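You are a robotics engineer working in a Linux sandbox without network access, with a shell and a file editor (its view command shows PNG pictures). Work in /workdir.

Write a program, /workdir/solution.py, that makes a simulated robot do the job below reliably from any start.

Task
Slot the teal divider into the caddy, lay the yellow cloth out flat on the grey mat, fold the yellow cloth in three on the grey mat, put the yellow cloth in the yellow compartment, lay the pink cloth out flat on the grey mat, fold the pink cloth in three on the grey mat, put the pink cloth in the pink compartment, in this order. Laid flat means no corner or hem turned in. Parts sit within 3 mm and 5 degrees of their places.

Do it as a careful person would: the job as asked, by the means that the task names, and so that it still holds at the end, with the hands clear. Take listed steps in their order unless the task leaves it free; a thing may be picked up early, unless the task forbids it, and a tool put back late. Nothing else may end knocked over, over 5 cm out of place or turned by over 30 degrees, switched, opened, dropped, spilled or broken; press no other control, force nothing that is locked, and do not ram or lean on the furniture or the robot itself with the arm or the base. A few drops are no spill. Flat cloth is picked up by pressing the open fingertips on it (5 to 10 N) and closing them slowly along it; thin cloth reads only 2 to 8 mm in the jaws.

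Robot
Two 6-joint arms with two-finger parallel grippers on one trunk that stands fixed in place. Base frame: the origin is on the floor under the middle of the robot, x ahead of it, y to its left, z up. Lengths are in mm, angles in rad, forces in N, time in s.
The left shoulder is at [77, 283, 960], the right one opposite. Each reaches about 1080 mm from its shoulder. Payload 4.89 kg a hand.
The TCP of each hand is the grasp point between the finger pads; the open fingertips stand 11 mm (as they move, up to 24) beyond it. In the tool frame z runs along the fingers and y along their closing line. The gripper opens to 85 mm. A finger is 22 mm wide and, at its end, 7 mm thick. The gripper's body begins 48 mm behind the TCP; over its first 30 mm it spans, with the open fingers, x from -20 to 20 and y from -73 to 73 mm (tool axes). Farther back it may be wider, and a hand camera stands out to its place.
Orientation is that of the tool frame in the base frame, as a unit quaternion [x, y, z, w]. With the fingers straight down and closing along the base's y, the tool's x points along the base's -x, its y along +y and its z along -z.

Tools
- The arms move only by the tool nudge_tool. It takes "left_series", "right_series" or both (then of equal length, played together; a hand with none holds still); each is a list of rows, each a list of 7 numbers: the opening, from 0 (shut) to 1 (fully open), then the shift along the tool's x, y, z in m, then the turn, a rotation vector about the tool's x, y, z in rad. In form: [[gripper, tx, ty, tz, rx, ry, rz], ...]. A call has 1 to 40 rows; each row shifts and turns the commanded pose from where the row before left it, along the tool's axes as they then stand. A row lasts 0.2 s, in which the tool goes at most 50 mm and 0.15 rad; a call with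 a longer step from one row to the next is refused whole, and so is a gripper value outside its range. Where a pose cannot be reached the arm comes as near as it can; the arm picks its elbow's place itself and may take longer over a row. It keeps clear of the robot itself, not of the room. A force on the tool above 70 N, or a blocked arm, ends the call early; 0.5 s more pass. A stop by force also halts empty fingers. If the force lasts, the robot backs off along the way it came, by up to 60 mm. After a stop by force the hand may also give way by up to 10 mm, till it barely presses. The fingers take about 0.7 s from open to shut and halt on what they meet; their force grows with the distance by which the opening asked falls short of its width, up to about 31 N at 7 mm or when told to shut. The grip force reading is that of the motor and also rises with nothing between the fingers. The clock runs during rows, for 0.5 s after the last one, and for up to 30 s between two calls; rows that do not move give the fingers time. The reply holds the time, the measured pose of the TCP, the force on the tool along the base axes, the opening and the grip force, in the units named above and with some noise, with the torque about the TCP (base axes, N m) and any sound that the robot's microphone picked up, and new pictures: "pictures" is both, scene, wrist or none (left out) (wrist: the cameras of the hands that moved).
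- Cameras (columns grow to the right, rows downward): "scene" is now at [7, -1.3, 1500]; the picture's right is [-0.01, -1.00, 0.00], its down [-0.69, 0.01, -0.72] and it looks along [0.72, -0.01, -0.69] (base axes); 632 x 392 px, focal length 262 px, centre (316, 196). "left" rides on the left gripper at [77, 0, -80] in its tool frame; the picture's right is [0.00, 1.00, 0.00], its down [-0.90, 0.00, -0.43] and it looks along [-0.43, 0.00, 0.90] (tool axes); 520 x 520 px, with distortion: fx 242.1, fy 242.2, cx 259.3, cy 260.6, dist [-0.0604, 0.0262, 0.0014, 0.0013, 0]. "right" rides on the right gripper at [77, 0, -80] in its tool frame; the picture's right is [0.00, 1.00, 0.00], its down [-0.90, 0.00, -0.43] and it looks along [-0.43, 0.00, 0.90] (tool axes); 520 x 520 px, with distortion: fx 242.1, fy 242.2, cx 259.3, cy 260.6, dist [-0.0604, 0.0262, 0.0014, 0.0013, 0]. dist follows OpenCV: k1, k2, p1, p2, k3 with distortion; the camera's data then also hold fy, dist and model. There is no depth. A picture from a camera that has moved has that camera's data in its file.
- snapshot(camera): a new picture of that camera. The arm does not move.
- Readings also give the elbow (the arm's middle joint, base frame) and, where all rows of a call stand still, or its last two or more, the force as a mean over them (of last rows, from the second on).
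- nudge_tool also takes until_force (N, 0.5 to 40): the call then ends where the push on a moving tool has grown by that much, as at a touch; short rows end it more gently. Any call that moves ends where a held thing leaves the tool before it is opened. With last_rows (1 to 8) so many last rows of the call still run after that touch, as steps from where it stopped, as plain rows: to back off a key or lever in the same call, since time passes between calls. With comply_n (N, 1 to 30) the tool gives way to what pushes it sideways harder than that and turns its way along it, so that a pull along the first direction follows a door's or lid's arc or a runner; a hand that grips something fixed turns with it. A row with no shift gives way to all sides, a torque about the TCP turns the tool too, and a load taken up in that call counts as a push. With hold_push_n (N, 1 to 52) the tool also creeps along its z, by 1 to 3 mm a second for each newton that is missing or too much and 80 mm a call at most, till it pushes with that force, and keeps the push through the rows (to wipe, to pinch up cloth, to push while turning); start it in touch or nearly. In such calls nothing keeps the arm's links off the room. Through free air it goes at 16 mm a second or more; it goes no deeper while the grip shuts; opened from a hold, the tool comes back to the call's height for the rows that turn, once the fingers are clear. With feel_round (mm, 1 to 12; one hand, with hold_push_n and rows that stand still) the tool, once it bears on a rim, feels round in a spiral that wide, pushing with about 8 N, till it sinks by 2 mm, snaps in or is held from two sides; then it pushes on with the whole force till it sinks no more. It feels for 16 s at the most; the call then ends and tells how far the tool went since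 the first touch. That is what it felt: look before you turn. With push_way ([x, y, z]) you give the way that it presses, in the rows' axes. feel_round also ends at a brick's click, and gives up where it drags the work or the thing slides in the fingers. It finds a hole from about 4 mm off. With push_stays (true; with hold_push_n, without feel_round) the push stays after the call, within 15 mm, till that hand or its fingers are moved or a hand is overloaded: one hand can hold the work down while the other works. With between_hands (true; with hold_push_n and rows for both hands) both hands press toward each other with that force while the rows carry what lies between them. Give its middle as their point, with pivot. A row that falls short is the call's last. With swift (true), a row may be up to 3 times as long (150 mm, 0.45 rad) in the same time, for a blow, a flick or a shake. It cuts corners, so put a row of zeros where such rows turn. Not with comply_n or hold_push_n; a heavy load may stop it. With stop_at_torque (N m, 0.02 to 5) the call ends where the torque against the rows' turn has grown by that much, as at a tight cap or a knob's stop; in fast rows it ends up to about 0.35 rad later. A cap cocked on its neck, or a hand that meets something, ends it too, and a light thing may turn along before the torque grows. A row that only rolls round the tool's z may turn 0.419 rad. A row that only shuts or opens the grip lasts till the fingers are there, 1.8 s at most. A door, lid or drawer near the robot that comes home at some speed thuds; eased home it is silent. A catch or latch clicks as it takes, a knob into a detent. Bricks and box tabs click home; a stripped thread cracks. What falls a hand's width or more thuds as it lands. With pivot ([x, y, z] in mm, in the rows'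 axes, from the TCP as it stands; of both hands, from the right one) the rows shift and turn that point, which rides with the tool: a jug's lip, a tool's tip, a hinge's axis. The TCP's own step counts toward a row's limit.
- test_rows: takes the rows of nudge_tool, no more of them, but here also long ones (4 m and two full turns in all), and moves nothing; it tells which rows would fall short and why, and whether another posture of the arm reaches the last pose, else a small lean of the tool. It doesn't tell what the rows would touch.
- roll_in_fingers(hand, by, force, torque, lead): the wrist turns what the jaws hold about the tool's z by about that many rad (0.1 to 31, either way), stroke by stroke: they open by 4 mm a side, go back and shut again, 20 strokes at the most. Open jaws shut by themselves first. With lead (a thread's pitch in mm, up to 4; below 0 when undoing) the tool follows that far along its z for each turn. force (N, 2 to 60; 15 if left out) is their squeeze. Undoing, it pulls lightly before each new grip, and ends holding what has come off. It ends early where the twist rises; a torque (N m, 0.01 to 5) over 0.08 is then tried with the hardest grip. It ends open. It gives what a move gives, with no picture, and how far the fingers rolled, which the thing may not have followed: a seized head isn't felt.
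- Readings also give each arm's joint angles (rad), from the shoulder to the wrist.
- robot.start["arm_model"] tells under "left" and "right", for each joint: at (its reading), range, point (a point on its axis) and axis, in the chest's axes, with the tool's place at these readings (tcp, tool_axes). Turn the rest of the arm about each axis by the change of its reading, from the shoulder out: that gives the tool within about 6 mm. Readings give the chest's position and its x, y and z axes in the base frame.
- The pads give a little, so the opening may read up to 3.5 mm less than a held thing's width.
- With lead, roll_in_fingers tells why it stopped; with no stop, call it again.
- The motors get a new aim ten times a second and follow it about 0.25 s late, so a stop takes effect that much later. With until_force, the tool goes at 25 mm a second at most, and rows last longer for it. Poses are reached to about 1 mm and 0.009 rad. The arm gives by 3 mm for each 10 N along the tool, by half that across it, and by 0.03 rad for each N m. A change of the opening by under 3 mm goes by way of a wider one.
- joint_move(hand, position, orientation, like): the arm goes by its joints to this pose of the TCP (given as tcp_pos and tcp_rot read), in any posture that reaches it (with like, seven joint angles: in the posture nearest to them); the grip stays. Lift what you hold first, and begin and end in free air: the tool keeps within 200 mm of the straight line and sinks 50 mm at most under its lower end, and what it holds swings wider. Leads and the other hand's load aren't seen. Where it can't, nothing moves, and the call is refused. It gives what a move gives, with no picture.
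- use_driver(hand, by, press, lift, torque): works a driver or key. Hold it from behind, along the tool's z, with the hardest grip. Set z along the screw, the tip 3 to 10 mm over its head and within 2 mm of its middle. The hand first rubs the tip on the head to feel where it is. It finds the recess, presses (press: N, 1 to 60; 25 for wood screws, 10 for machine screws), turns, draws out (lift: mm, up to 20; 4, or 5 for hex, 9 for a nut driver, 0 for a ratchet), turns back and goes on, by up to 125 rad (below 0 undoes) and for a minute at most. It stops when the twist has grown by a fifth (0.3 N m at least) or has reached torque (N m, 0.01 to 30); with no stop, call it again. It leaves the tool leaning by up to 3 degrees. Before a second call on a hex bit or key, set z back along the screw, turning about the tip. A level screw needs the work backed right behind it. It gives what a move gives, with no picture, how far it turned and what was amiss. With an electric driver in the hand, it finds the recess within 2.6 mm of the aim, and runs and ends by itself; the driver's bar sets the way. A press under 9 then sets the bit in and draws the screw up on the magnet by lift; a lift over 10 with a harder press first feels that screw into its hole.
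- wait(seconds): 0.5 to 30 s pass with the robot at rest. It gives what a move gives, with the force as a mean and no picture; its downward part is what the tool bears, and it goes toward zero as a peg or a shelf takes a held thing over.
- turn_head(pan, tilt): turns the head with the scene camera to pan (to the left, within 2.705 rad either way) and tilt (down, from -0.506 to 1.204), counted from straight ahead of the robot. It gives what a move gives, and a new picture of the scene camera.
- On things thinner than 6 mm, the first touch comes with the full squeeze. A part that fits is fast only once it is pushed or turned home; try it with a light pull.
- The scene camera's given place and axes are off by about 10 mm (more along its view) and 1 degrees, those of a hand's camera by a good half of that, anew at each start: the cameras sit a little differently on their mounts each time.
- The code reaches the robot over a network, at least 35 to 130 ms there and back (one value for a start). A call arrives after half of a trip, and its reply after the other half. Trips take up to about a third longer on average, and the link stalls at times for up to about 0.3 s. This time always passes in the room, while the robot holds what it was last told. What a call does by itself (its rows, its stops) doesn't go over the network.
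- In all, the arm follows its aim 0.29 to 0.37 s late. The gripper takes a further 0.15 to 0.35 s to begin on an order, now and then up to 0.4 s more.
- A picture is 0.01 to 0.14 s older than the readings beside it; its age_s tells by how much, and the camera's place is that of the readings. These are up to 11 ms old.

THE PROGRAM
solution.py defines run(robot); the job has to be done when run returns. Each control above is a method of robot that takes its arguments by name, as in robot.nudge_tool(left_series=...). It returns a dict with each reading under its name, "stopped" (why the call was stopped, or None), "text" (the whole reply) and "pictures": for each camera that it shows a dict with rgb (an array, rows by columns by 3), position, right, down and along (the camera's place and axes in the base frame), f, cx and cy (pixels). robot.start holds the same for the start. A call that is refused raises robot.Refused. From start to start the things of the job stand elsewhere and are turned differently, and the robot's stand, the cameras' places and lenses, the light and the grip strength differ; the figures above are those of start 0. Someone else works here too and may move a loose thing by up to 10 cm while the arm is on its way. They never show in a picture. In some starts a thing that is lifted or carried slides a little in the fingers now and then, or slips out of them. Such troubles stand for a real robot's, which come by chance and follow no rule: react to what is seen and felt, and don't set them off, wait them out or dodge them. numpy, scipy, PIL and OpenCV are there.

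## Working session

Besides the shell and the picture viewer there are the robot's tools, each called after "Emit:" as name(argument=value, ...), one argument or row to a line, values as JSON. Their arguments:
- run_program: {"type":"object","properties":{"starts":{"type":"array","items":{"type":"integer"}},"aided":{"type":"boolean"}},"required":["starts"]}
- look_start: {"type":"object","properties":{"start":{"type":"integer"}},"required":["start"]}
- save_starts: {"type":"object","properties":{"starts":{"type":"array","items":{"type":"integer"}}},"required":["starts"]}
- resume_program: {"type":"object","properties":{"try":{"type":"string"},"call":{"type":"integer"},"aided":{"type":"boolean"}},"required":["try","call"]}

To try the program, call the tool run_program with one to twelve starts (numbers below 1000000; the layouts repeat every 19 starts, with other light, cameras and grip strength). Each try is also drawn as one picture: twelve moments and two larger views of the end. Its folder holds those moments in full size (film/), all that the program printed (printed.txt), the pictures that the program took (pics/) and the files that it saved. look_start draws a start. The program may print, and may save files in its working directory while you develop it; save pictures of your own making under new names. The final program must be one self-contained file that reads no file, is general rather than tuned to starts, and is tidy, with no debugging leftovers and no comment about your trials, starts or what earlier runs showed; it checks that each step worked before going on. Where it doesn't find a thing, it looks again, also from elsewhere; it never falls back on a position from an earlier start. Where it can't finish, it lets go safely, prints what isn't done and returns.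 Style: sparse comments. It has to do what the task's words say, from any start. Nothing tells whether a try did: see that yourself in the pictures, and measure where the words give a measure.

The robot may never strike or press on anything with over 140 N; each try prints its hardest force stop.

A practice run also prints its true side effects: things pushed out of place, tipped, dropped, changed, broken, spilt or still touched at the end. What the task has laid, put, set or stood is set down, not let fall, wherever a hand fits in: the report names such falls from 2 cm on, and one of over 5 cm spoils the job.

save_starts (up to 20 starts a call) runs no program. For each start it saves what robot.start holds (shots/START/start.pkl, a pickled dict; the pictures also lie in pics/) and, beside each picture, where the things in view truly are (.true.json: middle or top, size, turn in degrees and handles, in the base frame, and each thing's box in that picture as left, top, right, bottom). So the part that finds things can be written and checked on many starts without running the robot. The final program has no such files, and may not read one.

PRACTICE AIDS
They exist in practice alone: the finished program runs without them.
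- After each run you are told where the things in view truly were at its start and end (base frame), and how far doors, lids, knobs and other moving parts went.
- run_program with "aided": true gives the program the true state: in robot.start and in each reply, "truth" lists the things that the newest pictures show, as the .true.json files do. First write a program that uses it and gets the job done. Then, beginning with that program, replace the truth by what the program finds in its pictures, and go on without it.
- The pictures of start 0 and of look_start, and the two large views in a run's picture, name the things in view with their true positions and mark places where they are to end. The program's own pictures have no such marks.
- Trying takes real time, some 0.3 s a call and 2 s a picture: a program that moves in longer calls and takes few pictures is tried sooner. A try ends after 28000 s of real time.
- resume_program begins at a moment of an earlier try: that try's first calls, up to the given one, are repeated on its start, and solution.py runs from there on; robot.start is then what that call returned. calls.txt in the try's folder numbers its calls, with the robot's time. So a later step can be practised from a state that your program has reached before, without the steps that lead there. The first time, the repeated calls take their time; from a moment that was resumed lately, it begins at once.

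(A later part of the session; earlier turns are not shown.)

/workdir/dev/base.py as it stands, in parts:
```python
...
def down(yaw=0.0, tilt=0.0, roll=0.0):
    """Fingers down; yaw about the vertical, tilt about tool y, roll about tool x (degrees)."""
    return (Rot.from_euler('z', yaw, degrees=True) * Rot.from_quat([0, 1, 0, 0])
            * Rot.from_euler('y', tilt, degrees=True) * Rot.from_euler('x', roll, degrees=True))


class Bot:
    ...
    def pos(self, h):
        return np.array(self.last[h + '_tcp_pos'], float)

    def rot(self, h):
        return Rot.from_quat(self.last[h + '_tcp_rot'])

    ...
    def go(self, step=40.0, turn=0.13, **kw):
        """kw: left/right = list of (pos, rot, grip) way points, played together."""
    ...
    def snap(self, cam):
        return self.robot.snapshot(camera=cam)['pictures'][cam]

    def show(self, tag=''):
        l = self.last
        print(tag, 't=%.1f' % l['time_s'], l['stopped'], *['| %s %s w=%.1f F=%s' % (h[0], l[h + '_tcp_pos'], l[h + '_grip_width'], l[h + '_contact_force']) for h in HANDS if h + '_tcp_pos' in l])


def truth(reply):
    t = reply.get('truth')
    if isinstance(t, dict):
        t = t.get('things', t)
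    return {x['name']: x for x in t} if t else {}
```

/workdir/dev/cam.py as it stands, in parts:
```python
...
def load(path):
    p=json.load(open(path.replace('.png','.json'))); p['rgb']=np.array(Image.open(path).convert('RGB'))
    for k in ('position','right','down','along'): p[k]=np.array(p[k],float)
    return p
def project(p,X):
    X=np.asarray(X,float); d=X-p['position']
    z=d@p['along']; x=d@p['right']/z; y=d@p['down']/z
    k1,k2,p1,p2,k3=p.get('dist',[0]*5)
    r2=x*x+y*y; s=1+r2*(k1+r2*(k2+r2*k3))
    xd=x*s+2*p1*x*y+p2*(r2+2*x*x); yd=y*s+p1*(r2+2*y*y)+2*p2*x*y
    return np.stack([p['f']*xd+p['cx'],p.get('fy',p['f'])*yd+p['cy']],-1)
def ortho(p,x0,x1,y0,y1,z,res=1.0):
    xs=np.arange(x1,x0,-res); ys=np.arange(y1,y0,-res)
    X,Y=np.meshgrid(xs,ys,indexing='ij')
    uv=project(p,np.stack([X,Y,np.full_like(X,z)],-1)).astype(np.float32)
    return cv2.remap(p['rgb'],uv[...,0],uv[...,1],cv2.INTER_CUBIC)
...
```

View /workdir/v/a.png

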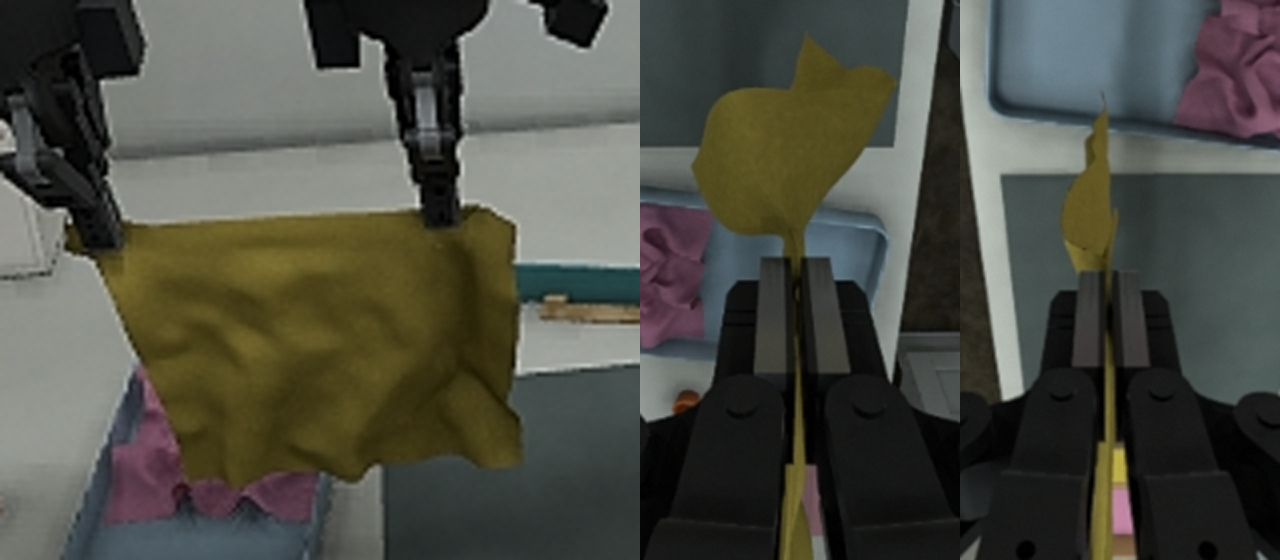

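```bash
cd /workdir; cat > dev/e3.py <<'EOF'
def run(robot):
    b = Bot(robot)
    t0 = time.time()
    def both(x, z, g=0, d=0):
        return dict(left=(np.array([x, 27 - d, z]), down(-90), g), right=(np.array([x, -161 + d, z]), down(90), g))
    def path(pts):
        return dict(left=[both(*p)['left'] for p in pts], right=[both(*p)['right'] for p in pts])
    b.go(**both(490, 1000), pictures='both'); b.show('over'); print(truth(b.last).get('yellow cloth'))
    b.go(**path([(530, 965), (640, 880)]), step=25, pictures='both'); b.show('half'); print(truth(b.last).get('yellow cloth'))
    b.go(**path([(735, 785), (745, 772)]), step=25, pictures='both'); b.show('down'); print(truth(b.last).get('yellow cloth'))
    print(time.time() - t0)
    b.go(**both(745, 766.5), step=3); b.show('touch')
    b.go(**path([(745 + k * 2.5, 766.5 - k * 0.2, k * 5 / 85) for k in range(1, 10)]), pictures='wrist'); b.show('open')
    b.go(**both(767, 850, 45 / 85), step=30, pictures='both'); b.show('up'); print(truth(b.last).get('yellow cloth'))
    b.go(left=([640, 200, 1000], down(0), 1), right=([700, -75, 960], down(0, 15), 1), pictures='both'); b.show('look'); print(truth(b.last).get('yellow cloth'))
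    print(time.time() - t0)
EOF
cat dev/base.py dev/e3.py > solution.py
```

```text
(no output)
```

Emit:
resume_program(
  try="003_start1",
  call=8,
  aided=true,
)

```text
start 1: the program ran to its end; ended at 49 s after 7 calls; force stops 0; side effects: none; picture: runs/004_start1/film.png
truly, at the start (base frame, mm): caddy divider middle [904.0, -158.0, 768.0], turned -101.0 degrees; yellow cloth middle [596.0, 238.0, 756.0]; grey mat top [660.0, -75.0, 742.0], turned -90.0 degrees; yellow compartment top [665.0, -335.0, 745.0], turned -90.0 degrees; pink cloth middle [769.0, 218.0, 757.0]; pink compartment top [665.0, -465.0, 745.0], turned -90.0 degrees; cloth caddy middle [665.0, -400.0, 760.0], turned -90.0 degrees; wash tub middle [685.0, 230.0, 757.0], turned -97.0 degrees; tin middle [615.0, 420.0, 749.0], turned -78.0 degrees; ring cutter middle [715.0, 420.0, 750.0], turned -90.0 degrees; pink box right front ear middle [589.0, 518.0, 741.0], turned to -0.0 degrees (shut 90.0, open 0.0); pink box right side middle [691.0, 518.0, 741.0], turned to 0.0 degrees (shut 90.0, open 0.0); pink box right back ear middle [793.0, 518.0, 741.0], turned to 0.0 degrees (shut 90.0, open 0.0)
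truly, at the end (base frame, mm): caddy divider middle [904.0, -158.0, 768.0], turned -101.0 degrees; yellow cloth middle [671.0, -88.0, 745.0]; grey mat top [660.0, -75.0, 742.0], turned -90.0 degrees; yellow compartment top [665.0, -335.0, 745.0], turned -90.0 degrees; pink cloth middle [767.0, 218.0, 757.0]; wash tub middle [685.0, 230.0, 757.0], turned -97.0 degrees; divider rest middle [904.0, -158.0, 749.0], turned -101.0 degrees; tin middle [615.0, 420.0, 749.0], turned -78.0 degrees; ring cutter middle [715.0, 420.0, 750.0], turned -90.0 degrees; cloth caddy middle [665.0, -400.0, 760.0], turned -90.0 degrees; pink box right front ear middle [589.0, 518.0, 741.0], turned to -0.0 degrees (shut 90.0, open 0.0); pink box right side middle [691.0, 518.0, 741.0], turned to 0.0 degrees (shut 90.0, open 0.0); pink box right back ear middle [793.0, 518.0, 741.0], turned to 0.0 degrees (shut 90.0, open 0.0)
truly, parts that move: pink box right front ear turns from 90 (shut) to 0 (open) degrees: -0 at the start, -0 to -0 on the way, -0 at the end; pink box right side turns from 90 (shut) to 0 (open) degrees: 0 at the start, 0 to 0 on the way, 0 at the end; pink box right back ear turns from 90 (shut) to 0 (open) degrees: 0 at the start, 0 to 0 on the way, 0 at the end; pink box right lid wing turns from 90 (shut) to 0 (open) degrees: 0 at the start, 0 to 0 on the way, 0 at the end; pink box front wall turns from 90 (shut) to 0 (open) degrees: -0 at the start, -0 to -0 on the way, -0 at the end; pink box wall top turns from 90 (shut) to 0 (open) degrees: -0 at the start, -0 to -0 on the way, -0 at the end
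over t=34.2 None | l [487.8, 28.4, 1000.1] w=2.4 F=[-0.3, -7.9, 0.5] | r [488.1, -165.2, 1000.2] w=1.7 F=[-0.2, 7.8, -0.5]
{'name': 'yellow cloth', 'centre': [482.0, -90.0, 895.0], 'corners': [[519.0, -185.0, 953.0], [496.0, 53.0, 976.0], [488.0, 49.0, 981.0], [461.0, -212.0, 900.0]], 'top_z': 991.0}
half t=36.8 None | l [641.9, 28.9, 879.6] w=2.4 F=[0.5, -2.6, -0.1] | r [643.1, -160.8, 880.3] w=1.7 F=[-0.7, 2.9, 0.1]
{'name': 'yellow cloth', 'centre': [609.0, -88.0, 795.0], 'corners': [[672.0, -184.0, 841.0], [650.0, 54.0, 855.0], [532.0, 31.0, 745.0], [531.0, -200.0, 743.0]], 'top_z': 870.0}
down t=38.9 None | l [745.5, 26.2, 771.0] w=2.4 F=[-0.3, -3.4, 0.0] | r [744.0, -163.7, 773.5] w=1.7 F=[-0.2, 1.7, 1.7]
{'name': 'yellow cloth', 'centre': [662.0, -90.0, 746.0], 'corners': [[766.0, -181.0, 751.0], [753.0, 51.0, 747.0], [541.0, 33.0, 746.0], [540.0, -205.0, 743.0]], 'top_z': 762.0}
37.37299871444702
touch t=40.2 None | l [744.6, 26.8, 768.4] w=2.4 F=[-0.1, -2.4, 3.3] | r [745.3, -160.7, 767.4] w=1.7 F=[-0.3, -1.5, 7.5]
open t=43.8 None | l [767.9, 28.4, 765.0] w=44.0 F=[-0.9, -1.5, 4.5] | r [767.6, -160.5, 764.7] w=46.2 F=[-4.8, -0.7, 6.5]
up t=45.9 None | l [767.1, 26.3, 845.6] w=45.0 F=[-0.5, 0.1, 1.3] | r [766.8, -161.3, 846.2] w=45.3 F=[-0.4, 0.2, 0.7]
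{'name': 'yellow cloth', 'centre': [671.0, -88.0, 745.0], 'corners': [[795.0, -179.0, 747.0], [793.0, 51.0, 745.0], [543.0, 34.0, 746.0], [547.0, -211.0, 743.0]], 'top_z': 758.0}
look t=49.3 None | l [639.1, 201.1, 998.1] w=85.1 F=[0.2, 0.0, -0.1] | r [699.5, -74.8, 961.3] w=85.0 F=[0.6, 0.2, 0.1]
{'name': 'yellow cloth', 'centre': [671.0, -88.0, 745.0], 'corners': [[795.0, -179.0, 747.0], [793.0, 51.0, 745.0], [543.0, 34.0, 746.0], [547.0, -211.0, 743.0]], 'top_z': 758.0}
74.93947052955627
```

```bash
cd /workdir; R=runs/004_start1; ls $R/pics/*.png | xargs -n1 basename | tr '\n' ' '; python3 - <<'EOF'
import sys,glob; sys.path.insert(0,'dev')
from cam import *
R='runs/004_start1/pics/'
S=sorted(glob.glob(R+'*scene.png'))[-5:]
top=np.hstack([cv2.resize(load(f)['rgb'][90:250,190:350],None,fx=2,fy=2,interpolation=cv2.INTER_CUBIC) for f in S])
r=sorted(glob.glob(R+'*right.png')); l=sorted(glob.glob(R+'*left.png'))
bot=np.hstack([load(r[-4])['rgb'],load(l[-2])['rgb'],load(r[-1])['rgb']])
W=np.zeros((840,1600,3),np.uint8); W[:320]=top; W[320:,:1560]=bot
Image.fromarray(W).save('v/a.png')
EOF
```

```text
013_left.png 013_right.png 013_scene.png 014_left.png 014_right.png 014_scene.png 015_left.png 015_right.png 015_scene.png 016_left.png 016_right.png 016_scene.png 018_left.png 018_right.png 019_left.png 019_right.png 019_scene.png 020_left.png 020_right.png 020_scene.png 
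```

View /workdir/v/a.png

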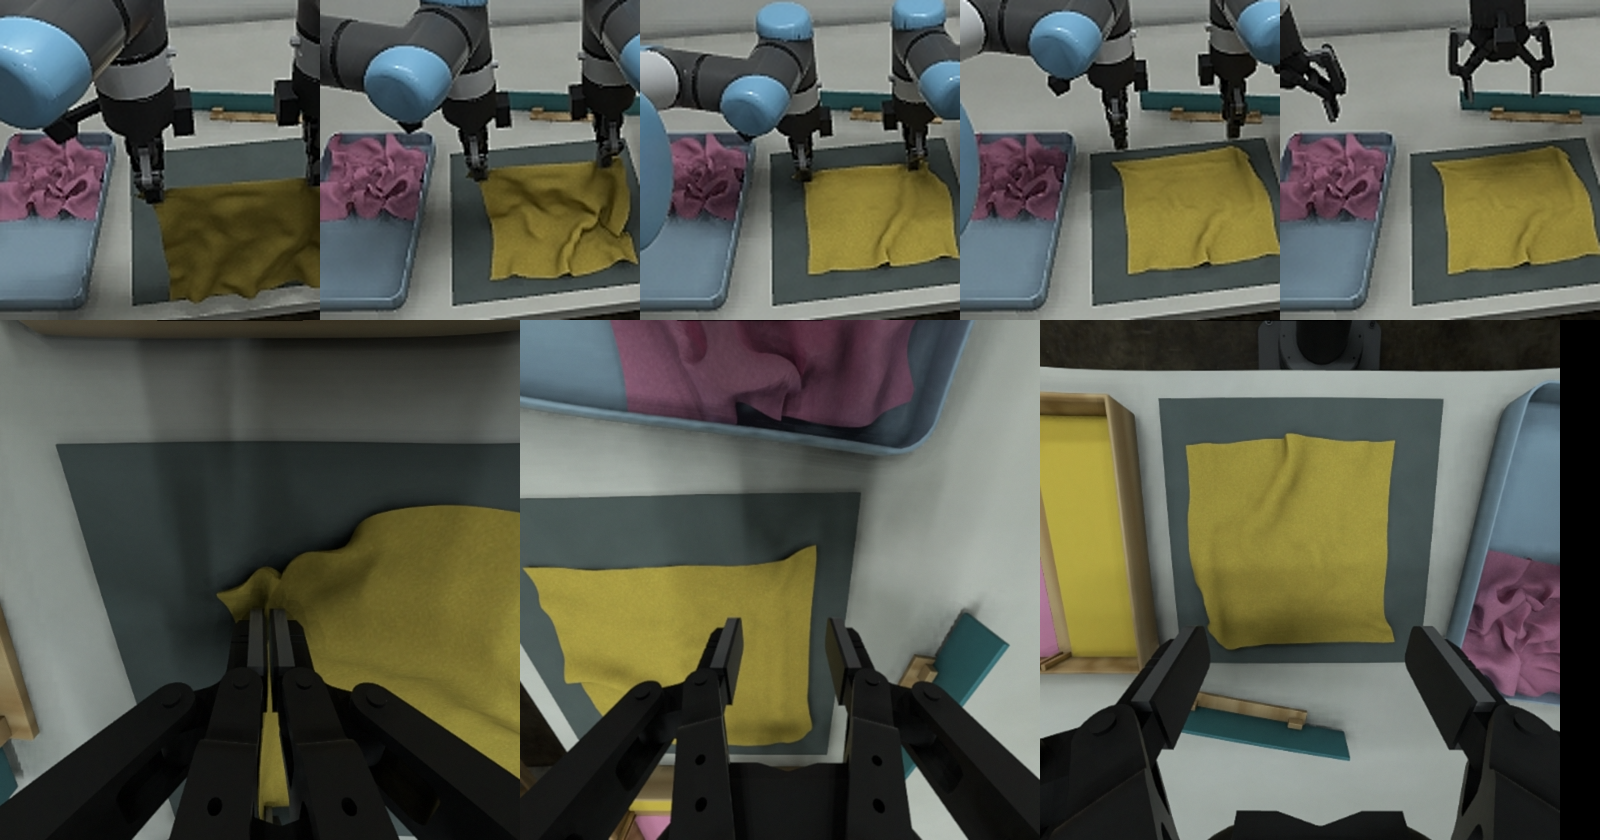

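```bash
cd /workdir; python3 - <<'EOF'
import sys,glob; sys.path.insert(0,'dev')
from cam import *
R='runs/004_start1/pics/'
a=ortho(load(R+'020_right.png'),490,830,-245,95,743,0.5)
b=ortho(load(R+'019_right.png'),660,830,-245,-75,743,0.25)
c=cv2.resize(load('runs/003_start1/pics/001_right.png')['rgb'][150:377,150:377],(680,680),interpolation=cv2.INTER_CUBIC)
Image.fromarray(np.hstack([a,b,c])).resize((1530,510),Image.LANCZOS).save('v/a.png')
EOF
```

```text
(no output)
```

View /workdir/v/a.png

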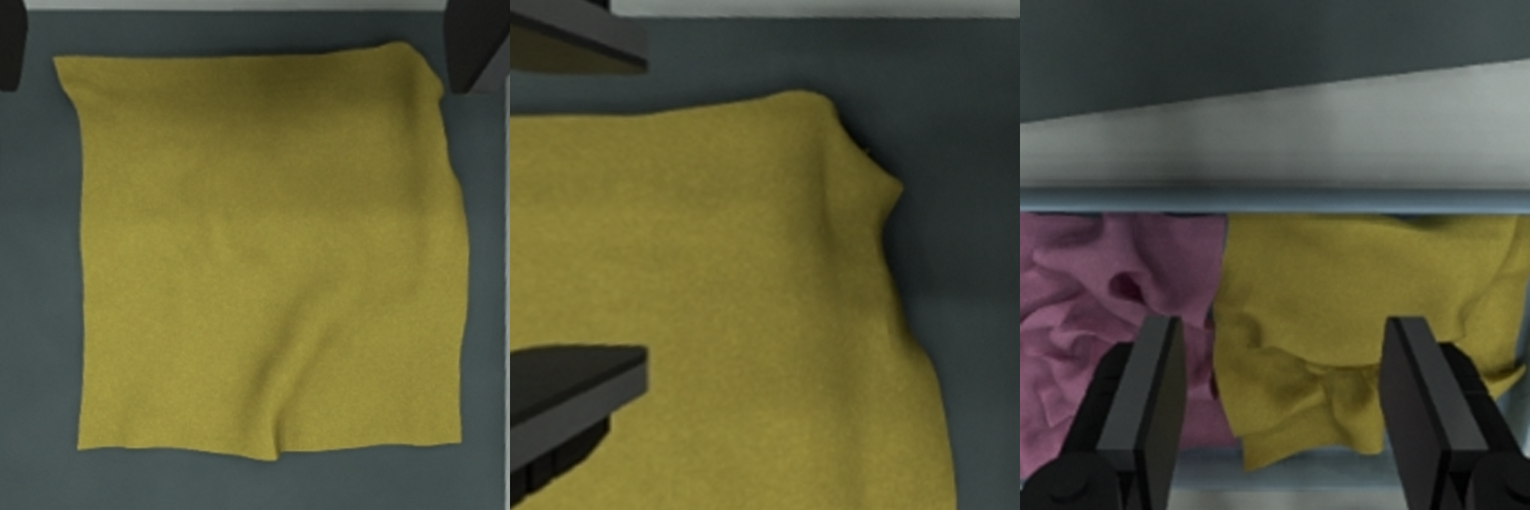

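```bash
cd /workdir; python3 - <<'EOF'
import sys,glob,json,pickle; sys.path.insert(0,'dev')
from cam import *
np.set_printoptions(precision=2,suppress=True,linewidth=200)
res={}
for s in range(19):
    th={}
    for c in ['scene','left','right']:
        for t in json.load(open(f'shots/{s}/pics/000_{c}.true.json'))['things']: th[t['name']]=t
    d=pickle.load(open(f'shots/{s}/start.pkl','rb'))
    m=np.array(th['grey mat']['top'])
    pts={'table':m+[-185,0,-2],'mat':m,'yfloor':np.array(th['yellow compartment']['top'])+[-60,0,0],'pfloor':np.array(th['pink compartment']['top'])+[-60,0,0],'ycloth':np.array(th['yellow cloth']['centre']),'pcloth':np.array(th['pink cloth']['centre']),'teal':np.array(th['caddy divider']['centre'])+[0,0,8]}
    for c,p in d['pictures'].items():
        col={}
        for k,X in pts.items():
            u=project(p,X).round().astype(int)
            if 4<u[0]<p['rgb'].shape[1]-4 and 4<u[1]<p['rgb'].shape[0]-4:
                r=1 if k in('teal','table') else 4
                v=np.median(p['rgb'][u[1]-r:u[1]+r+1,u[0]-r:u[0]+r+1].reshape(-1,3),0)
                if v.max()>45: col[k]=v
        if 'table' in col and col['table'].min()>80:
            res.setdefault(('tablergb',c=='scene'),[]).append(col['table'])
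            res.setdefault(('tablecast',c=='scene'),[]).append([np.log(col['table'][0]/col['table'][1]),np.log(col['table'][2]/col['table'][1]),0])
            for k,v in col.items():
                v=v/col['table']; res.setdefault((k,c=='scene'),[]).append([np.log(v[0]/v[1]),np.log(v[2]/v[1]),v[1]])
for k,v in sorted(res.items()):
    v=np.array(v); print(k,len(v),np.percentile(v,[0,15,50,85,100],axis=0).T.tolist().__repr__()[:0],*np.percentile(v,[0,15,50,85,100],axis=0).T)
for s in range(0,19,3):
    d=pickle.load(open(f'shots/{s}/start.pkl','rb'))
    print([(c,p['f'],p['cx'],p['cy'],p.get('dist')) for c,p in d['pictures'].items() if c!='left'])
    from scipy.spatial.transform import Rotation as R
    for h in('left','right'):
        p=d['pictures'][h]; print('   ',R.from_quat(d[h+'_tcp_rot']).inv().apply(p['position']-d[h+'_tcp_pos']),p['along'],p['f'])
EOF
```

```text
('mat', False) 28  [-0.13 -0.12 -0.11 -0.1   0.07] [-0.06  0.01  0.02  0.03  0.03] [0.23 0.44 0.47 0.5  0.53]
('mat', True) 17  [-0.13 -0.12 -0.11 -0.1  -0.09] [0.   0.02 0.03 0.04 0.05] [0.44 0.45 0.48 0.7  0.85]
('pcloth', False) 18  [0.44 0.48 0.5  0.52 0.53] [0.25 0.28 0.29 0.3  0.31] [0.29 0.32 0.38 0.44 0.56]
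('pcloth', True) 17  [0.46 0.47 0.49 0.5  0.51] [0.26 0.27 0.29 0.3  0.33] [0.35 0.37 0.42 0.55 0.7 ]
('pfloor', False) 17  [0.38 0.4  0.43 0.44 0.45] [0.22 0.24 0.25 0.25 0.26] [0.52 0.56 0.62 0.72 0.76]
('pfloor', True) 17  [0.39 0.4  0.43 0.44 0.45] [0.24 0.25 0.25 0.27 0.27] [0.55 0.57 0.65 1.   1.26]
('table', False) 28  [0. 0. 0. 0. 0.] [0. 0. 0. 0. 0.] [1. 1. 1. 1. 1.]
('table', True) 17  [0. 0. 0. 0. 0.] [0. 0. 0. 0. 0.] [1. 1. 1. 1. 1.]
('tablecast', False) 28  [-0.05 -0.03  0.    0.01  0.09] [-0.11 -0.07 -0.04 -0.01  0.03] [0. 0. 0. 0. 0.]
('tablecast', True) 17  [-0.06 -0.05  0.    0.03  0.06] [-0.11 -0.09 -0.04 -0.02  0.01] [0. 0. 0. 0. 0.]
('tablergb', False) 28  [145.  160.4 181.5 201.8 234. ] [151.   164.15 179.   207.   241.  ] [149.   155.05 171.   199.9  240.  ]
('tablergb', True) 17  [ 89.  134.6 161.  182.6 202. ] [ 91.  140.4 160.  185.  201. ] [ 88.  134.6 153.  174.2 198. ]
('teal', False) 20  [-0.64 -0.62 -0.58 -0.54 -0.02] [0.03 0.04 0.06 0.07 0.08] [0.37 0.41 0.43 0.46 0.51]
('teal', True) 17  [-0.63 -0.62 -0.59 -0.39  0.  ] [0.   0.05 0.06 0.08 0.09] [0.38 0.39 0.42 0.63 0.9 ]
('ycloth', False) 14  [0.13 0.14 0.15 0.17 0.22] [-1.28 -0.95 -0.84 -0.78 -0.76] [0.4  0.51 0.59 0.78 0.81]
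('ycloth', True) 17  [0.1  0.13 0.15 0.15 0.18] [-0.91 -0.83 -0.79 -0.77 -0.74] [0.47 0.57 0.63 0.84 1.08]
('yfloor', False) 17  [0.1  0.13 0.13 0.13 0.14] [-0.93 -0.9  -0.88 -0.84 -0.82] [0.78 0.8  0.85 0.96 1.01]
('yfloor', True) 17  [0.11 0.13 0.13 0.14 0.14] [-0.95 -0.9  -0.88 -0.84 -0.82] [0.77 0.82 0.89 1.32 1.68]
[('scene', 262.5, 316.0, 196.0, None), ('right', 242.1, 259.3, 260.6, array([-0.06,  0.03,  0.  ,  0.  ,  0.  ]))]
    [ 77.    0.6 -79.3] [ 0.43 -0.   -0.9 ] 242.1
    [ 77.   -0.5 -78.8] [ 0.43 -0.   -0.9 ] 242.1
[('scene', 309.3, 316.0, 196.0, None), ('right', 242.1, 259.3, 260.6, array([-0.06,  0.03,  0.  ,  0.  ,  0.  ]))]
    [ 76.8   0.8 -79.4] [ 0.43 -0.   -0.9 ] 242.1
    [ 76.7  -0.6 -78.9] [ 0.43 -0.   -0.9 ] 242.1
[('scene', 262.8, 316.0, 196.0, None), ('right', 242.1, 259.3, 260.6, array([-0.06,  0.03,  0.  ,  0.  ,  0.  ]))]
    [ 77.2  -0.4 -79.7] [ 0.43 -0.   -0.9 ] 242.1
    [ 76.5   0.6 -78.8] [ 0.43 -0.   -0.9 ] 242.1
[('scene', 234.2, 316.0, 196.0, None), ('right', 242.1, 259.3, 260.6, array([-0.06,  0.03,  0.  ,  0.  ,  0.  ]))]
    [ 76.4   0.1 -79.6] [ 0.43  0.   -0.9 ] 242.1
    [ 77.8   0.1 -79.1] [ 0.43  0.   -0.9 ] 242.1
[('scene', 288.8, 316.0, 196.0, None), ('right', 242.1, 259.3, 260.6, array([-0.06,  0.03,  0.  ,  0.  ,  0.  ]))]
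    [ 76.5   0.3 -79.6] [ 0.43 -0.   -0.9 ] 242.1
    [ 77.4  -0.1 -79.2] [ 0.43  0.   -0.9 ] 242.1
[('scene', 274.0, 316.0, 196.0, None), ('right', 242.1, 259.3, 260.6, array([-0.06,  0.03,  0.  ,  0.  ,  0.  ]))]
    [ 76.1   0.2 -79.6] [ 0.43  0.   -0.9 ] 242.1
    [ 77.6  -0.5 -78.9] [ 0.43  0.   -0.9 ] 242.1
[('scene', 311.4, 316.0, 196.0, None), ('right', 242.1, 259.3, 260.6, array([-0.06,  0.03,  0.  ,  0.  ,  0.  ]))]
    [ 77.5  -0.4 -79.6] [ 0.43 -0.   -0.9 ] 242.1
    [ 76.7   0.8 -79.1] [ 0.43 -0.   -0.9 ] 242.1
```

```bash
cd /workdir; cat > dev/e4.py <<'EOF'
def camrot(p):
    return Rot.from_matrix(np.array([p['right'], p['down'], p['along']]).T)

def view(cam, yaw, tilt):
    r = down(yaw, tilt)
    return (np.array(cam, float) - r.apply([77, 0, -80]), r, 1.0)

def run(robot):
    b = Bot(robot)
    T = truth(robot.start)
    t0 = time.time()
    m = np.array(T['grey mat']['top']); cad = np.array(T['cloth caddy']['centre']); div = np.array(T['caddy divider']['centre'])
    b.go(left=([480, 420, 1050], down()), right=([480, -420, 1050], down()), pictures='scene')
    for h, s in (('right', 1), ('left', -1)):
        for off, yaw, tilt in (([0, 0, 260], 0, 25), ([-130, 0, 220], 0, -5), ([0, -100 * s, 250], 90 * s, 5), ([0, 100 * s, 250], -90 * s, 5)):
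            b.go(**{h: view(m + off, yaw, tilt)}, step=48, turn=0.145); b.snap(h); b.show(h)
        if h == 'right':
            for yaw in (0, 90):
                b.go(right=view(cad + [0, 0, 220], yaw, 25), step=48, turn=0.145); b.snap(h); b.show('caddy')
            yaw = T['caddy divider']['yaw'] + 180
            b.go(right=view(div + [0, 0, 240], yaw, 25), step=48, turn=0.145); b.snap(h); b.show('div')
            tp, tr = cad + [0, 0, 150], down(0)
            for k in range(6):
                b.go(right=(tp, tr)); p = b.snap('right')
                print(np.round(b.pos('right') - tp, 2), np.round((b.rot('right') * tr.inv()).as_rotvec(), 4), p['position'], np.round((camrot(p) * tr.inv()).as_rotvec(), 4), p['right'])
            b.go(right=([480, -420, 1050], down()))
    print(time.time() - t0)
EOF
cat dev/base.py dev/e4.py > solution.py
```

```text
(no output)
```

Emit:
run_program(
  starts=[1,0,12,7],
  aided=true,
)

```text
start 1: the program ran to its end; ended at 41 s after 36 calls; force stops 0; side effects: none; picture: runs/005_start1/film.png
truly, at the start (base frame, mm): caddy divider middle [904.0, -158.0, 768.0], turned -101.0 degrees; yellow cloth middle [596.0, 238.0, 756.0]; grey mat top [660.0, -75.0, 742.0], turned -90.0 degrees; yellow compartment top [665.0, -335.0, 745.0], turned -90.0 degrees; pink cloth middle [769.0, 218.0, 757.0]; pink compartment top [665.0, -465.0, 745.0], turned -90.0 degrees; cloth caddy middle [665.0, -400.0, 760.0], turned -90.0 degrees; wash tub middle [685.0, 230.0, 757.0], turned -97.0 degrees; tin middle [615.0, 420.0, 749.0], turned -78.0 degrees; ring cutter middle [715.0, 420.0, 750.0], turned -90.0 degrees; pink box right front ear middle [589.0, 518.0, 741.0], turned to -0.0 degrees (shut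 90.0, open 0.0); pink box right side middle [691.0, 518.0, 741.0], turned to 0.0 degrees (shut 90.0, open 0.0); pink box right back ear middle [793.0, 518.0, 741.0], turned to 0.0 degrees (shut 90.0, open 0.0)
truly, at the end (base frame, mm): caddy divider middle [904.0, -158.0, 768.0], turned -101.0 degrees; yellow cloth middle [596.0, 238.0, 756.0]; grey mat top [660.0, -75.0, 742.0], turned -90.0 degrees; yellow compartment top [665.0, -335.0, 745.0], turned -90.0 degrees; pink cloth middle [769.0, 218.0, 757.0]; pink compartment top [665.0, -465.0, 745.0], turned -90.0 degrees; divider rest middle [904.0, -158.0, 749.0], turned -101.0 degrees; cloth caddy middle [665.0, -400.0, 760.0], turned -90.0 degrees; wash tub middle [685.0, 230.0, 757.0], turned -97.0 degrees
truly, parts that move: pink box right front ear turns from 90 (shut) to 0 (open) degrees: -0 at the start, -0 to -0 on the way, -0 at the end; pink box right side turns from 90 (shut) to 0 (open) degrees: 0 at the start, 0 to 0 on the way, 0 at the end; pink box right back ear turns from 90 (shut) to 0 (open) degrees: 0 at the start, 0 to 0 on the way, 0 at the end; pink box inner wall turns from 90 (shut) to 0 (open) degrees: -0 at the start, -0 to -0 on the way, -0 at the end; pink box wall top turns from 90 (shut) to 0 (open) degrees: -0 at the start, -0 to -0 on the way, -0 at the end; pink box front wall turns from 90 (shut) to 0 (open) degrees: -0 at the start, -0 to -0 on the way, -0 at the end
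right t=4.5 None | l [479.7, 422.8, 1051.0] w=85.5 F=[0.0, 1.1, 0.2] | r [695.4, -75.6, 896.1] w=85.2 F=[0.8, 0.0, -0.5]
right t=6.0 None | l [479.7, 422.1, 1051.0] w=85.5 F=[-0.2, -0.9, 0.6] | r [614.9, -75.5, 890.2] w=85.2 F=[-0.6, 0.2, 0.5]
right t=9.0 None | l [479.8, 422.2, 1051.0] w=85.5 F=[-0.2, -0.7, -0.2] | r [659.0, -105.1, 905.2] w=85.2 F=[0.4, -0.8, 0.7]
right t=12.6 None | l [479.8, 422.2, 1051.0] w=85.5 F=[0.3, 0.3, 0.6] | r [658.6, -67.3, 905.8] w=85.2 F=[-0.5, 0.7, 0.3]
caddy t=13.5 None | l [479.8, 422.2, 1051.0] w=85.5 F=[0.2, -0.1, 0.3] | r [658.7, -67.4, 905.9] w=85.2 F=[0.0, -0.6, 0.7]
caddy t=16.9 None | l [479.9, 422.2, 1051.0] w=85.5 F=[0.0, -0.7, 0.4] | r [666.6, -363.5, 875.9] w=85.2 F=[0.6, -0.5, 0.3]
div t=19.2 None | l [479.8, 422.3, 1051.0] w=85.5 F=[0.8, 0.2, -0.5] | r [875.1, -160.0, 902.2] w=85.2 F=[-0.4, -0.2, 0.5]
[-2.5  3.1 -1.9] [-0.006 -0.002 -0.002] [ 585.7 -395.5  987.3] [ 0.3441 -0.3542 -1.5437] [ 0.0026  1.     -0.0059]
[0.7 0.6 0.2] [ 0.004  0.008 -0.002] [ 589.6 -398.8  989.6] [ 0.3447 -0.3402 -1.5463] [0.0021 1.     0.0034]
[ 0.2 -0.3  0.2] [ 0.002 -0.002 -0.002] [ 588.6 -399.8  989.2] [ 0.3504 -0.3482 -1.5451] [0.0023 1.     0.002 ]
[ 0.2 -0.2 -1. ] [ 0.002 -0.002 -0.002] [ 588.4 -399.6  988. ] [ 0.3506 -0.348  -1.5449] [0.002  1.     0.0021]
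[ 0.2 -0.1  0.4] [-0.006 -0.002  0.006] [ 588.7 -399.5  989.3] [ 0.3458 -0.3503 -1.5347] [-0.0071  1.     -0.0045]
[-0.7 -0.2 -0.7] [-0.006 -0.002 -0.002] [ 587.7 -399.   988.3] [ 0.3444 -0.352  -1.5436] [ 0.0021  1.     -0.0045]
left t=32.6 None | l [697.4, -76.4, 894.1] w=85.5 F=[0.9, -0.5, -0.5] | r [481.1, -421.4, 1050.7] w=85.2 F=[-0.4, 0.1, 0.7]
left t=34.2 None | l [613.1, -74.7, 890.9] w=85.5 F=[-0.4, -0.5, -0.2] | r [481.2, -421.2, 1050.7] w=85.2 F=[-0.2, 0.0, -0.2]
left t=37.1 None | l [659.6, -46.4, 906.6] w=85.5 F=[-1.1, 0.0, -0.5] | r [481.2, -421.3, 1050.7] w=85.2 F=[0.3, 0.1, 0.9]
left t=40.9 None | l [658.8, -86.0, 905.7] w=85.5 F=[0.5, 0.1, -0.2] | r [481.2, -421.2, 1050.7] w=85.2 F=[-0.1, 0.0, 0.7]
61.27342391014099

start 0: the program ran to its end; ended at 48 s after 36 calls; force stops 0; side effects: none; picture: runs/005_start0/film.png
truly, at the start (base frame, mm): caddy divider middle [1021.0, -112.0, 768.0], turned -69.0 degrees; yellow cloth middle [703.0, 300.0, 756.0]; grey mat top [760.0, -25.0, 742.0], turned -90.0 degrees; yellow compartment top [765.0, -285.0, 745.0], turned -90.0 degrees; pink cloth middle [877.0, 318.0, 757.0]; pink compartment top [765.0, -415.0, 745.0], turned -90.0 degrees; tin middle [715.0, 470.0, 749.0], turned -78.0 degrees; wash tub middle [792.0, 311.0, 757.0], turned -85.0 degrees; ring cutter middle [815.0, 470.0, 750.0], turned -90.0 degrees; pink box right front ear middle [689.0, 568.0, 741.0], turned to -0.0 degrees (shut 90.0, open 0.0); pink box right side middle [791.0, 568.0, 741.0], turned to 0.0 degrees (shut 90.0, open 0.0); cloth caddy middle [765.0, -350.0, 760.0], turned -90.0 degrees; pink box right back ear middle [893.0, 568.0, 741.0], turned to 0.0 degrees (shut 90.0, open 0.0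)
truly, at the end (base frame, mm): caddy divider middle [1021.0, -112.0, 768.0], turned -69.0 degrees; yellow cloth middle [703.0, 300.0, 756.0]; grey mat top [760.0, -25.0, 742.0], turned -90.0 degrees; yellow compartment top [765.0, -285.0, 745.0], turned -90.0 degrees; pink cloth middle [877.0, 318.0, 757.0]; pink compartment top [765.0, -415.0, 745.0], turned -90.0 degrees; divider rest middle [1021.0, -112.0, 749.0], turned -69.0 degrees; cloth caddy middle [765.0, -350.0, 760.0], turned -90.0 degrees; wash tub middle [792.0, 311.0, 757.0], turned -85.0 degrees
truly, parts that move: pink box right front ear turns from 90 (shut) to 0 (open) degrees: -0 at the start, -0 to -0 on the way, -0 at the end; pink box right side turns from 90 (shut) to 0 (open) degrees: 0 at the start, 0 to 0 on the way, 0 at the end; pink box right back ear turns from 90 (shut) to 0 (open) degrees: 0 at the start, 0 to 0 on the way, 0 at the end; pink box inner wall turns from 90 (shut) to 0 (open) degrees: -0 at the start, -0 to -0 on the way, -0 at the end; pink box wall top turns from 90 (shut) to 0 (open) degrees: -0 at the start, -0 to -0 on the way, -0 at the end
right t=5.2 None | l [480.6, 420.3, 1050.3] w=85.2 F=[-0.5, 0.3, -0.4] | r [776.8, -49.0, 903.2] w=85.3 F=[-0.1, -0.3, 0.2]
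right t=6.9 None | l [480.6, 420.4, 1050.2] w=85.2 F=[0.0, 0.6, 0.5] | r [713.7, -25.6, 889.4] w=85.3 F=[-0.8, -0.2, 0.6]
right t=9.9 None | l [480.5, 420.5, 1050.3] w=85.2 F=[-0.6, 0.9, 0.8] | r [759.9, -54.9, 905.9] w=85.3 F=[0.6, 0.4, 0.5]
right t=15.0 None | l [480.6, 420.4, 1050.3] w=85.2 F=[-0.1, 0.2, 0.4] | r [759.9, 5.3, 904.9] w=85.3 F=[0.7, 0.9, 0.1]
caddy t=18.2 None | l [480.6, 420.3, 1050.3] w=85.2 F=[0.0, 0.8, 0.0] | r [800.4, -351.3, 874.6] w=85.3 F=[-0.1, 0.1, 0.6]
caddy t=21.1 None | l [480.7, 420.1, 1050.3] w=85.2 F=[1.0, -0.1, 0.6] | r [765.8, -312.4, 874.9] w=85.3 F=[0.1, 0.5, -0.6]
div t=23.2 None | l [480.5, 420.3, 1050.4] w=85.2 F=[-0.2, 0.3, 0.0] | r [923.4, -160.4, 894.1] w=85.3 F=[0.1, 0.5, -0.6]
[0.4 0.5 0.5] [-0.002  0.006  0.   ] [ 688.9 -350.6  990. ] [ 0.3439 -0.3485 -1.5411] [-0.0011  1.     -0.0032]
[ 0.9 -0.1  0.9] [-0.002 -0.004  0.004] [ 688.5 -351.1  989.7] [ 0.3499 -0.3549 -1.5385] [-0.0026  1.     -0.0039]
[-0.4 -0.2 -0.5] [-0.002 -0.004  0.002] [ 687.3 -350.8  988.2] [ 0.3496 -0.3547 -1.5386] [-0.0025  1.     -0.0039]
[-0.2  0.9 -0.5] [-0.002  0.006 -0.006] [ 688.2 -349.3  989.1] [ 0.3411 -0.35   -1.5482] [ 0.0063  1.     -0.0044]
[ 0.7 -0.3 -0.3] [ 0.006 -0.004  0.002] [ 688.3 -351.4  988.2] [ 0.3559 -0.3493 -1.5407] [-0.002   1.      0.0038]
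[-0.4 -0.1  0.6] [-0.004  0.006  0.002] [ 688.3 -350.8  990. ] [ 0.3419 -0.3489 -1.54  ] [-0.002  1.    -0.005]
left t=37.7 None | l [764.0, 17.2, 912.0] w=85.2 F=[-0.8, -0.4, 0.4] | r [480.0, -420.5, 1048.2] w=85.3 F=[-0.7, 0.5, -0.4]
left t=39.4 None | l [714.1, -24.9, 888.6] w=85.2 F=[0.5, 0.5, -0.5] | r [479.9, -420.6, 1048.1] w=85.3 F=[-0.7, -0.1, 1.3]
left t=42.3 None | l [760.0, 5.2, 906.3] w=85.2 F=[0.3, 0.6, -1.0] | r [480.0, -420.6, 1048.0] w=85.3 F=[-0.4, 0.1, -0.6]
left t=47.5 None | l [760.1, -55.7, 905.3] w=85.2 F=[0.6, -0.5, -0.2] | r [479.9, -420.6, 1048.1] w=85.3 F=[0.0, -0.4, 0.1]
70.756418466568

start 12: the program ran to its end; ended at 47 s after 36 calls; force stops 0; side effects: none; picture: runs/005_start12/film.png
truly, at the start (base frame, mm): caddy divider middle [958.0, 84.0, 768.0], turned -84.0 degrees; yellow cloth middle [685.0, 377.0, 756.0]; grey mat top [710.0, 75.0, 742.0], turned -90.0 degrees; yellow compartment top [715.0, -185.0, 745.0], turned -90.0 degrees; pink cloth middle [859.0, 370.0, 757.0]; pink compartment top [715.0, -315.0, 745.0], turned -90.0 degrees; cloth caddy middle [715.0, -250.0, 760.0], turned -90.0 degrees; wash tub middle [774.0, 375.0, 757.0], turned -93.0 degrees; tin middle [665.0, 570.0, 749.0], turned -78.0 degrees; ring cutter middle [765.0, 570.0, 750.0], turned -90.0 degrees; pink box right front ear middle [639.0, 668.0, 741.0], turned to -0.0 degrees (shut 90.0, open 0.0)
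truly, at the end (base frame, mm): caddy divider middle [958.0, 84.0, 768.0], turned -84.0 degrees; yellow cloth middle [685.0, 377.0, 756.0]; grey mat top [710.0, 75.0, 742.0], turned -90.0 degrees; yellow compartment top [715.0, -185.0, 745.0], turned -90.0 degrees; pink cloth middle [859.0, 370.0, 757.0]; pink compartment top [715.0, -315.0, 745.0], turned -90.0 degrees; divider rest middle [958.0, 84.0, 749.0], turned -84.0 degrees; wash tub middle [774.0, 375.0, 757.0], turned -93.0 degrees; cloth caddy middle [715.0, -250.0, 760.0], turned -90.0 degrees; folded teal t-shirt middle [646.0, -656.0, 770.0], turned -89.0 degrees; folded teal t-shirt middle [643.0, -665.0, 750.0], turned -91.0 degrees
truly, parts that move: pink box right front ear turns from 90 (shut) to 0 (open) degrees: -0 at the start, -0 to -0 on the way, -0 at the end
right t=6.1 None | l [480.6, 420.7, 1049.8] w=85.1 F=[0.0, -0.7, 0.3] | r [727.9, 43.2, 904.2] w=85.3 F=[-0.2, 0.4, -1.4]
right t=7.9 None | l [480.4, 420.6, 1049.6] w=85.1 F=[-0.3, 0.7, 0.0] | r [664.2, 74.4, 888.9] w=85.3 F=[-0.2, -0.1, 0.3]
right t=10.9 None | l [480.4, 420.7, 1049.7] w=85.1 F=[-0.6, -0.3, 0.1] | r [708.8, 45.0, 905.3] w=85.3 F=[0.4, 0.3, 0.3]
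right t=16.2 None | l [480.4, 420.7, 1049.7] w=85.1 F=[0.3, -0.2, -0.5] | r [710.5, 104.9, 905.2] w=85.3 F=[-0.3, 0.1, 0.7]
caddy t=19.5 None | l [480.4, 420.7, 1049.7] w=85.1 F=[0.7, 0.2, 0.7] | r [753.9, -251.3, 874.2] w=85.3 F=[0.6, 0.4, -0.4]
caddy t=22.5 None | l [480.3, 420.7, 1049.7] w=85.1 F=[-0.4, 0.0, 0.6] | r [714.3, -212.8, 875.1] w=85.3 F=[0.2, 0.4, -0.1]
div t=24.4 None | l [480.4, 421.0, 1049.7] w=85.1 F=[0.5, -0.1, 0.5] | r [836.3, -39.1, 887.7] w=85.3 F=[0.6, -0.1, -0.1]
[ 0.6 -1.5  0.9] [ 0.004  0.004 -0.002] [ 638.5 -252.4  990.1] [ 0.3486 -0.3428 -1.5461] [0.0022 1.     0.0042]
[ 0.4 -0.3 -0.1] [-0.006 -0.006 -0.002] [ 637.5 -250.5  988.4] [ 0.3492 -0.356  -1.5423] [ 0.0014  1.     -0.0041]
[ 0.5 -0.2 -0.2] [ 0.004  0.004 -0.002] [ 638.2 -251.1  989.3] [ 0.3479 -0.3427 -1.545 ] [0.0011 1.     0.0036]
[-1.  -0.4  0. ] [-0.004 -0.004 -0.002] [ 636.  -250.3  988.4] [ 0.3489 -0.3562 -1.5422] [ 0.0013  1.     -0.0044]
[ 0.2 -0.4  0. ] [0.004 0.004 0.006] [ 637.9 -251.7  989.3] [ 0.3491 -0.3409 -1.5368] [-0.0073  1.      0.0037]
[ 0.1 -0.3  0.1] [-0.006  0.004 -0.002] [ 637.7 -250.1  989.3] [ 0.3414 -0.3502 -1.5429] [ 0.0011  1.     -0.0055]
left t=38.6 None | l [747.0, 74.1, 897.4] w=85.1 F=[0.4, -0.3, -0.2] | r [479.0, -421.7, 1047.0] w=85.3 F=[0.7, 0.0, -0.1]
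left t=40.2 None | l [662.1, 74.5, 889.5] w=85.1 F=[-0.7, -0.4, -0.1] | r [478.6, -421.1, 1047.2] w=85.3 F=[0.3, -0.5, -0.3]
left t=43.3 None | l [710.7, 105.6, 904.3] w=85.1 F=[0.0, -0.4, 0.1] | r [478.6, -421.2, 1047.3] w=85.3 F=[-0.4, 0.3, 0.3]
left t=46.9 None | l [709.3, 68.9, 905.1] w=85.1 F=[-0.4, 0.1, 0.8] | r [478.7, -421.2, 1047.3] w=85.3 F=[0.9, 1.0, 0.2]
72.0760645866394

start 7: the program ran to its end; ended at 47 s after 36 calls; force stops 0; side effects: none; picture: runs/005_start7/film.png
truly, at the start (base frame, mm): caddy divider middle [950.0, -119.0, 768.0], turned -103.0 degrees; yellow cloth middle [742.0, 307.0, 756.0]; grey mat top [710.0, -25.0, 742.0], turned -90.0 degrees; yellow compartment top [715.0, -285.0, 745.0], turned -90.0 degrees; pink cloth middle [907.0, 250.0, 757.0]; pink compartment top [715.0, -415.0, 745.0], turned -90.0 degrees; wash tub middle [827.0, 280.0, 757.0], turned -110.0 degrees; tin middle [665.0, 470.0, 749.0], turned -78.0 degrees; cloth caddy middle [715.0, -350.0, 760.0], turned -90.0 degrees; ring cutter middle [765.0, 470.0, 750.0], turned -90.0 degrees
truly, at the end (base frame, mm): caddy divider middle [950.0, -119.0, 768.0], turned -103.0 degrees; yellow cloth middle [742.0, 307.0, 756.0]; grey mat top [710.0, -25.0, 742.0], turned -90.0 degrees; yellow compartment top [715.0, -285.0, 745.0], turned -90.0 degrees; pink cloth middle [907.0, 250.0, 757.0]; pink compartment top [715.0, -415.0, 745.0], turned -90.0 degrees; divider rest middle [950.0, -119.0, 749.0], turned -103.0 degrees; cloth caddy middle [715.0, -350.0, 760.0], turned -90.0 degrees; wash tub middle [827.0, 280.0, 757.0], turned -110.0 degrees
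truly, parts that move: pink box right front ear turns from 90 (shut) to 0 (open) degrees: -0 at the start, -0 to -0 on the way, -0 at the end; pink box inner wall turns from 90 (shut) to 0 (open) degrees: -0 at the start, -0 to -0 on the way, -0 at the end; pink box wall top turns from 90 (shut) to 0 (open) degrees: -0 at the start, -0 to -0 on the way, -0 at the end; pink box right side turns from 90 (shut) to 0 (open) degrees: 0 at the start, 0 to 0 on the way, 0 at the end; pink box front wall turns from 90 (shut) to 0 (open) degrees: -0 at the start, -0 to -0 on the way, -0 at the end
right t=5.0 None | l [479.3, 421.3, 1049.2] w=85.1 F=[0.4, -0.4, 0.4] | r [742.8, -26.1, 893.9] w=85.1 F=[0.0, 0.5, -0.4]
right t=6.5 None | l [479.5, 421.0, 1049.2] w=85.1 F=[0.2, -0.8, -0.3] | r [666.4, -27.3, 890.1] w=85.1 F=[-0.2, 0.2, -0.3]
right t=9.5 None | l [479.5, 421.0, 1049.4] w=85.1 F=[0.7, 0.1, -0.2] | r [709.8, -54.5, 904.1] w=85.1 F=[-0.5, 0.2, 0.2]
right t=14.6 None | l [479.5, 421.0, 1049.3] w=85.1 F=[0.8, -0.1, -0.3] | r [711.6, 6.3, 905.7] w=85.1 F=[-0.2, 0.1, 0.3]
caddy t=17.8 None | l [479.5, 421.0, 1049.4] w=85.1 F=[1.1, 0.5, 0.1] | r [751.1, -350.3, 872.5] w=85.1 F=[-0.1, 0.5, 0.7]
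caddy t=20.7 None | l [479.5, 421.0, 1049.3] w=85.1 F=[-0.1, 0.1, -0.1] | r [715.1, -313.7, 874.5] w=85.1 F=[-0.6, 0.5, 0.0]
div t=22.8 None | l [479.3, 421.2, 1049.4] w=85.1 F=[0.2, -1.4, 0.0] | r [877.0, -159.0, 894.5] w=85.1 F=[-0.1, 0.0, -0.6]
[ 1.8  0.1 -0.6] [ 0.004 -0.008 -0.004] [ 638.4 -350.2  987.8] [ 0.3547 -0.3519 -1.5451] [0.0028 1.     0.0025]
[-0.6 -0.2 -0.5] [-0.006  0.004 -0.002] [ 637.1 -349.3  988.8] [ 0.3396 -0.351  -1.5423] [ 8.0e-04  1.0e+00 -7.2e-03]
[ 0.4 -0.2  0.5] [0.002 0.004 0.008] [ 638.3 -350.8  989.8] [ 0.3481 -0.3421 -1.536 ] [-0.0077  1.      0.0022]
[ 0.4 -0.3 -0.3] [ 0.002 -0.006 -0.002] [ 637.2 -350.4  988.2] [ 0.3531 -0.3509 -1.5433] [9.0e-04 1.0e+00 1.6e-03]
[-0.5 -0.3  0.7] [0.002 0.004 0.   ] [ 637.1 -350.3  989.7] [ 0.3471 -0.3444 -1.5444] [9.e-04 1.e+00 2.e-03]
[ 0.3  1.1 -0.4] [-0.006 -0.004  0.   ] [ 637.2 -348.4  988.5] [ 0.3459 -0.3571 -1.5416] [ 0.0011  1.     -0.0071]
left t=36.7 None | l [739.5, -17.3, 901.7] w=85.1 F=[-0.4, 0.0, 0.4] | r [479.2, -421.1, 1051.1] w=85.1 F=[-0.2, -0.6, -0.4]
left t=38.4 None | l [666.2, -24.9, 887.5] w=85.1 F=[-0.1, 0.8, -0.2] | r [479.3, -420.9, 1051.0] w=85.1 F=[0.3, -0.9, 0.2]
left t=41.4 None | l [708.4, 4.6, 905.6] w=85.1 F=[0.5, -0.5, -0.2] | r [479.3, -421.1, 1051.0] w=85.1 F=[0.8, 0.1, 0.2]
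left t=46.6 None | l [710.3, -55.4, 904.2] w=85.1 F=[0.4, -0.6, 0.1] | r [479.4, -421.0, 1051.0] w=85.1 F=[0.1, 0.1, -0.7]
69.83010244369507
```

```bash
cd /workdir; cat > dev/e5.py <<'EOF'
def run(robot):
    b = Bot(robot)
    f = open('log.txt', 'w')
    b.go(right=([665, -400, 900], down()))
    def step(rows, tag):
        r = robot.nudge_tool(right_series=[[1.0, *x] for x in rows])
        print(tag, r['right_tcp_pos'], r['right_tcp_rot'], r['right_joint angles'], file=f)
    step([[0] * 6], 'still')
    for s in (1, -1):
        for k in range(10):
            step([[0, 0, 0, 0, 0, s * 0.002]], 'rz%+d' % s)
    for s in (1, -1):
        for k in range(8):
            step([[0, s * 0.0003, 0, 0, 0, 0]], 'y%+d' % s)
    for k in range(5):
        step([[0, 0, 0, 0, 0, 0.1], [0] * 6, [0, 0, 0, 0, 0, -0.1 + 0.002]], 'via+')
    for k in range(5):
        step([[0, 0, 0, 0, 0, -0.1], [0] * 6, [0, 0, 0, 0, 0, 0.1 - 0.002]], 'via-')
    for k in range(3):
        step([[0] * 6] * 5, 'still')
    f.close()
EOF
cat dev/base.py dev/e5.py > solution.py
```

```text
(no output)
```

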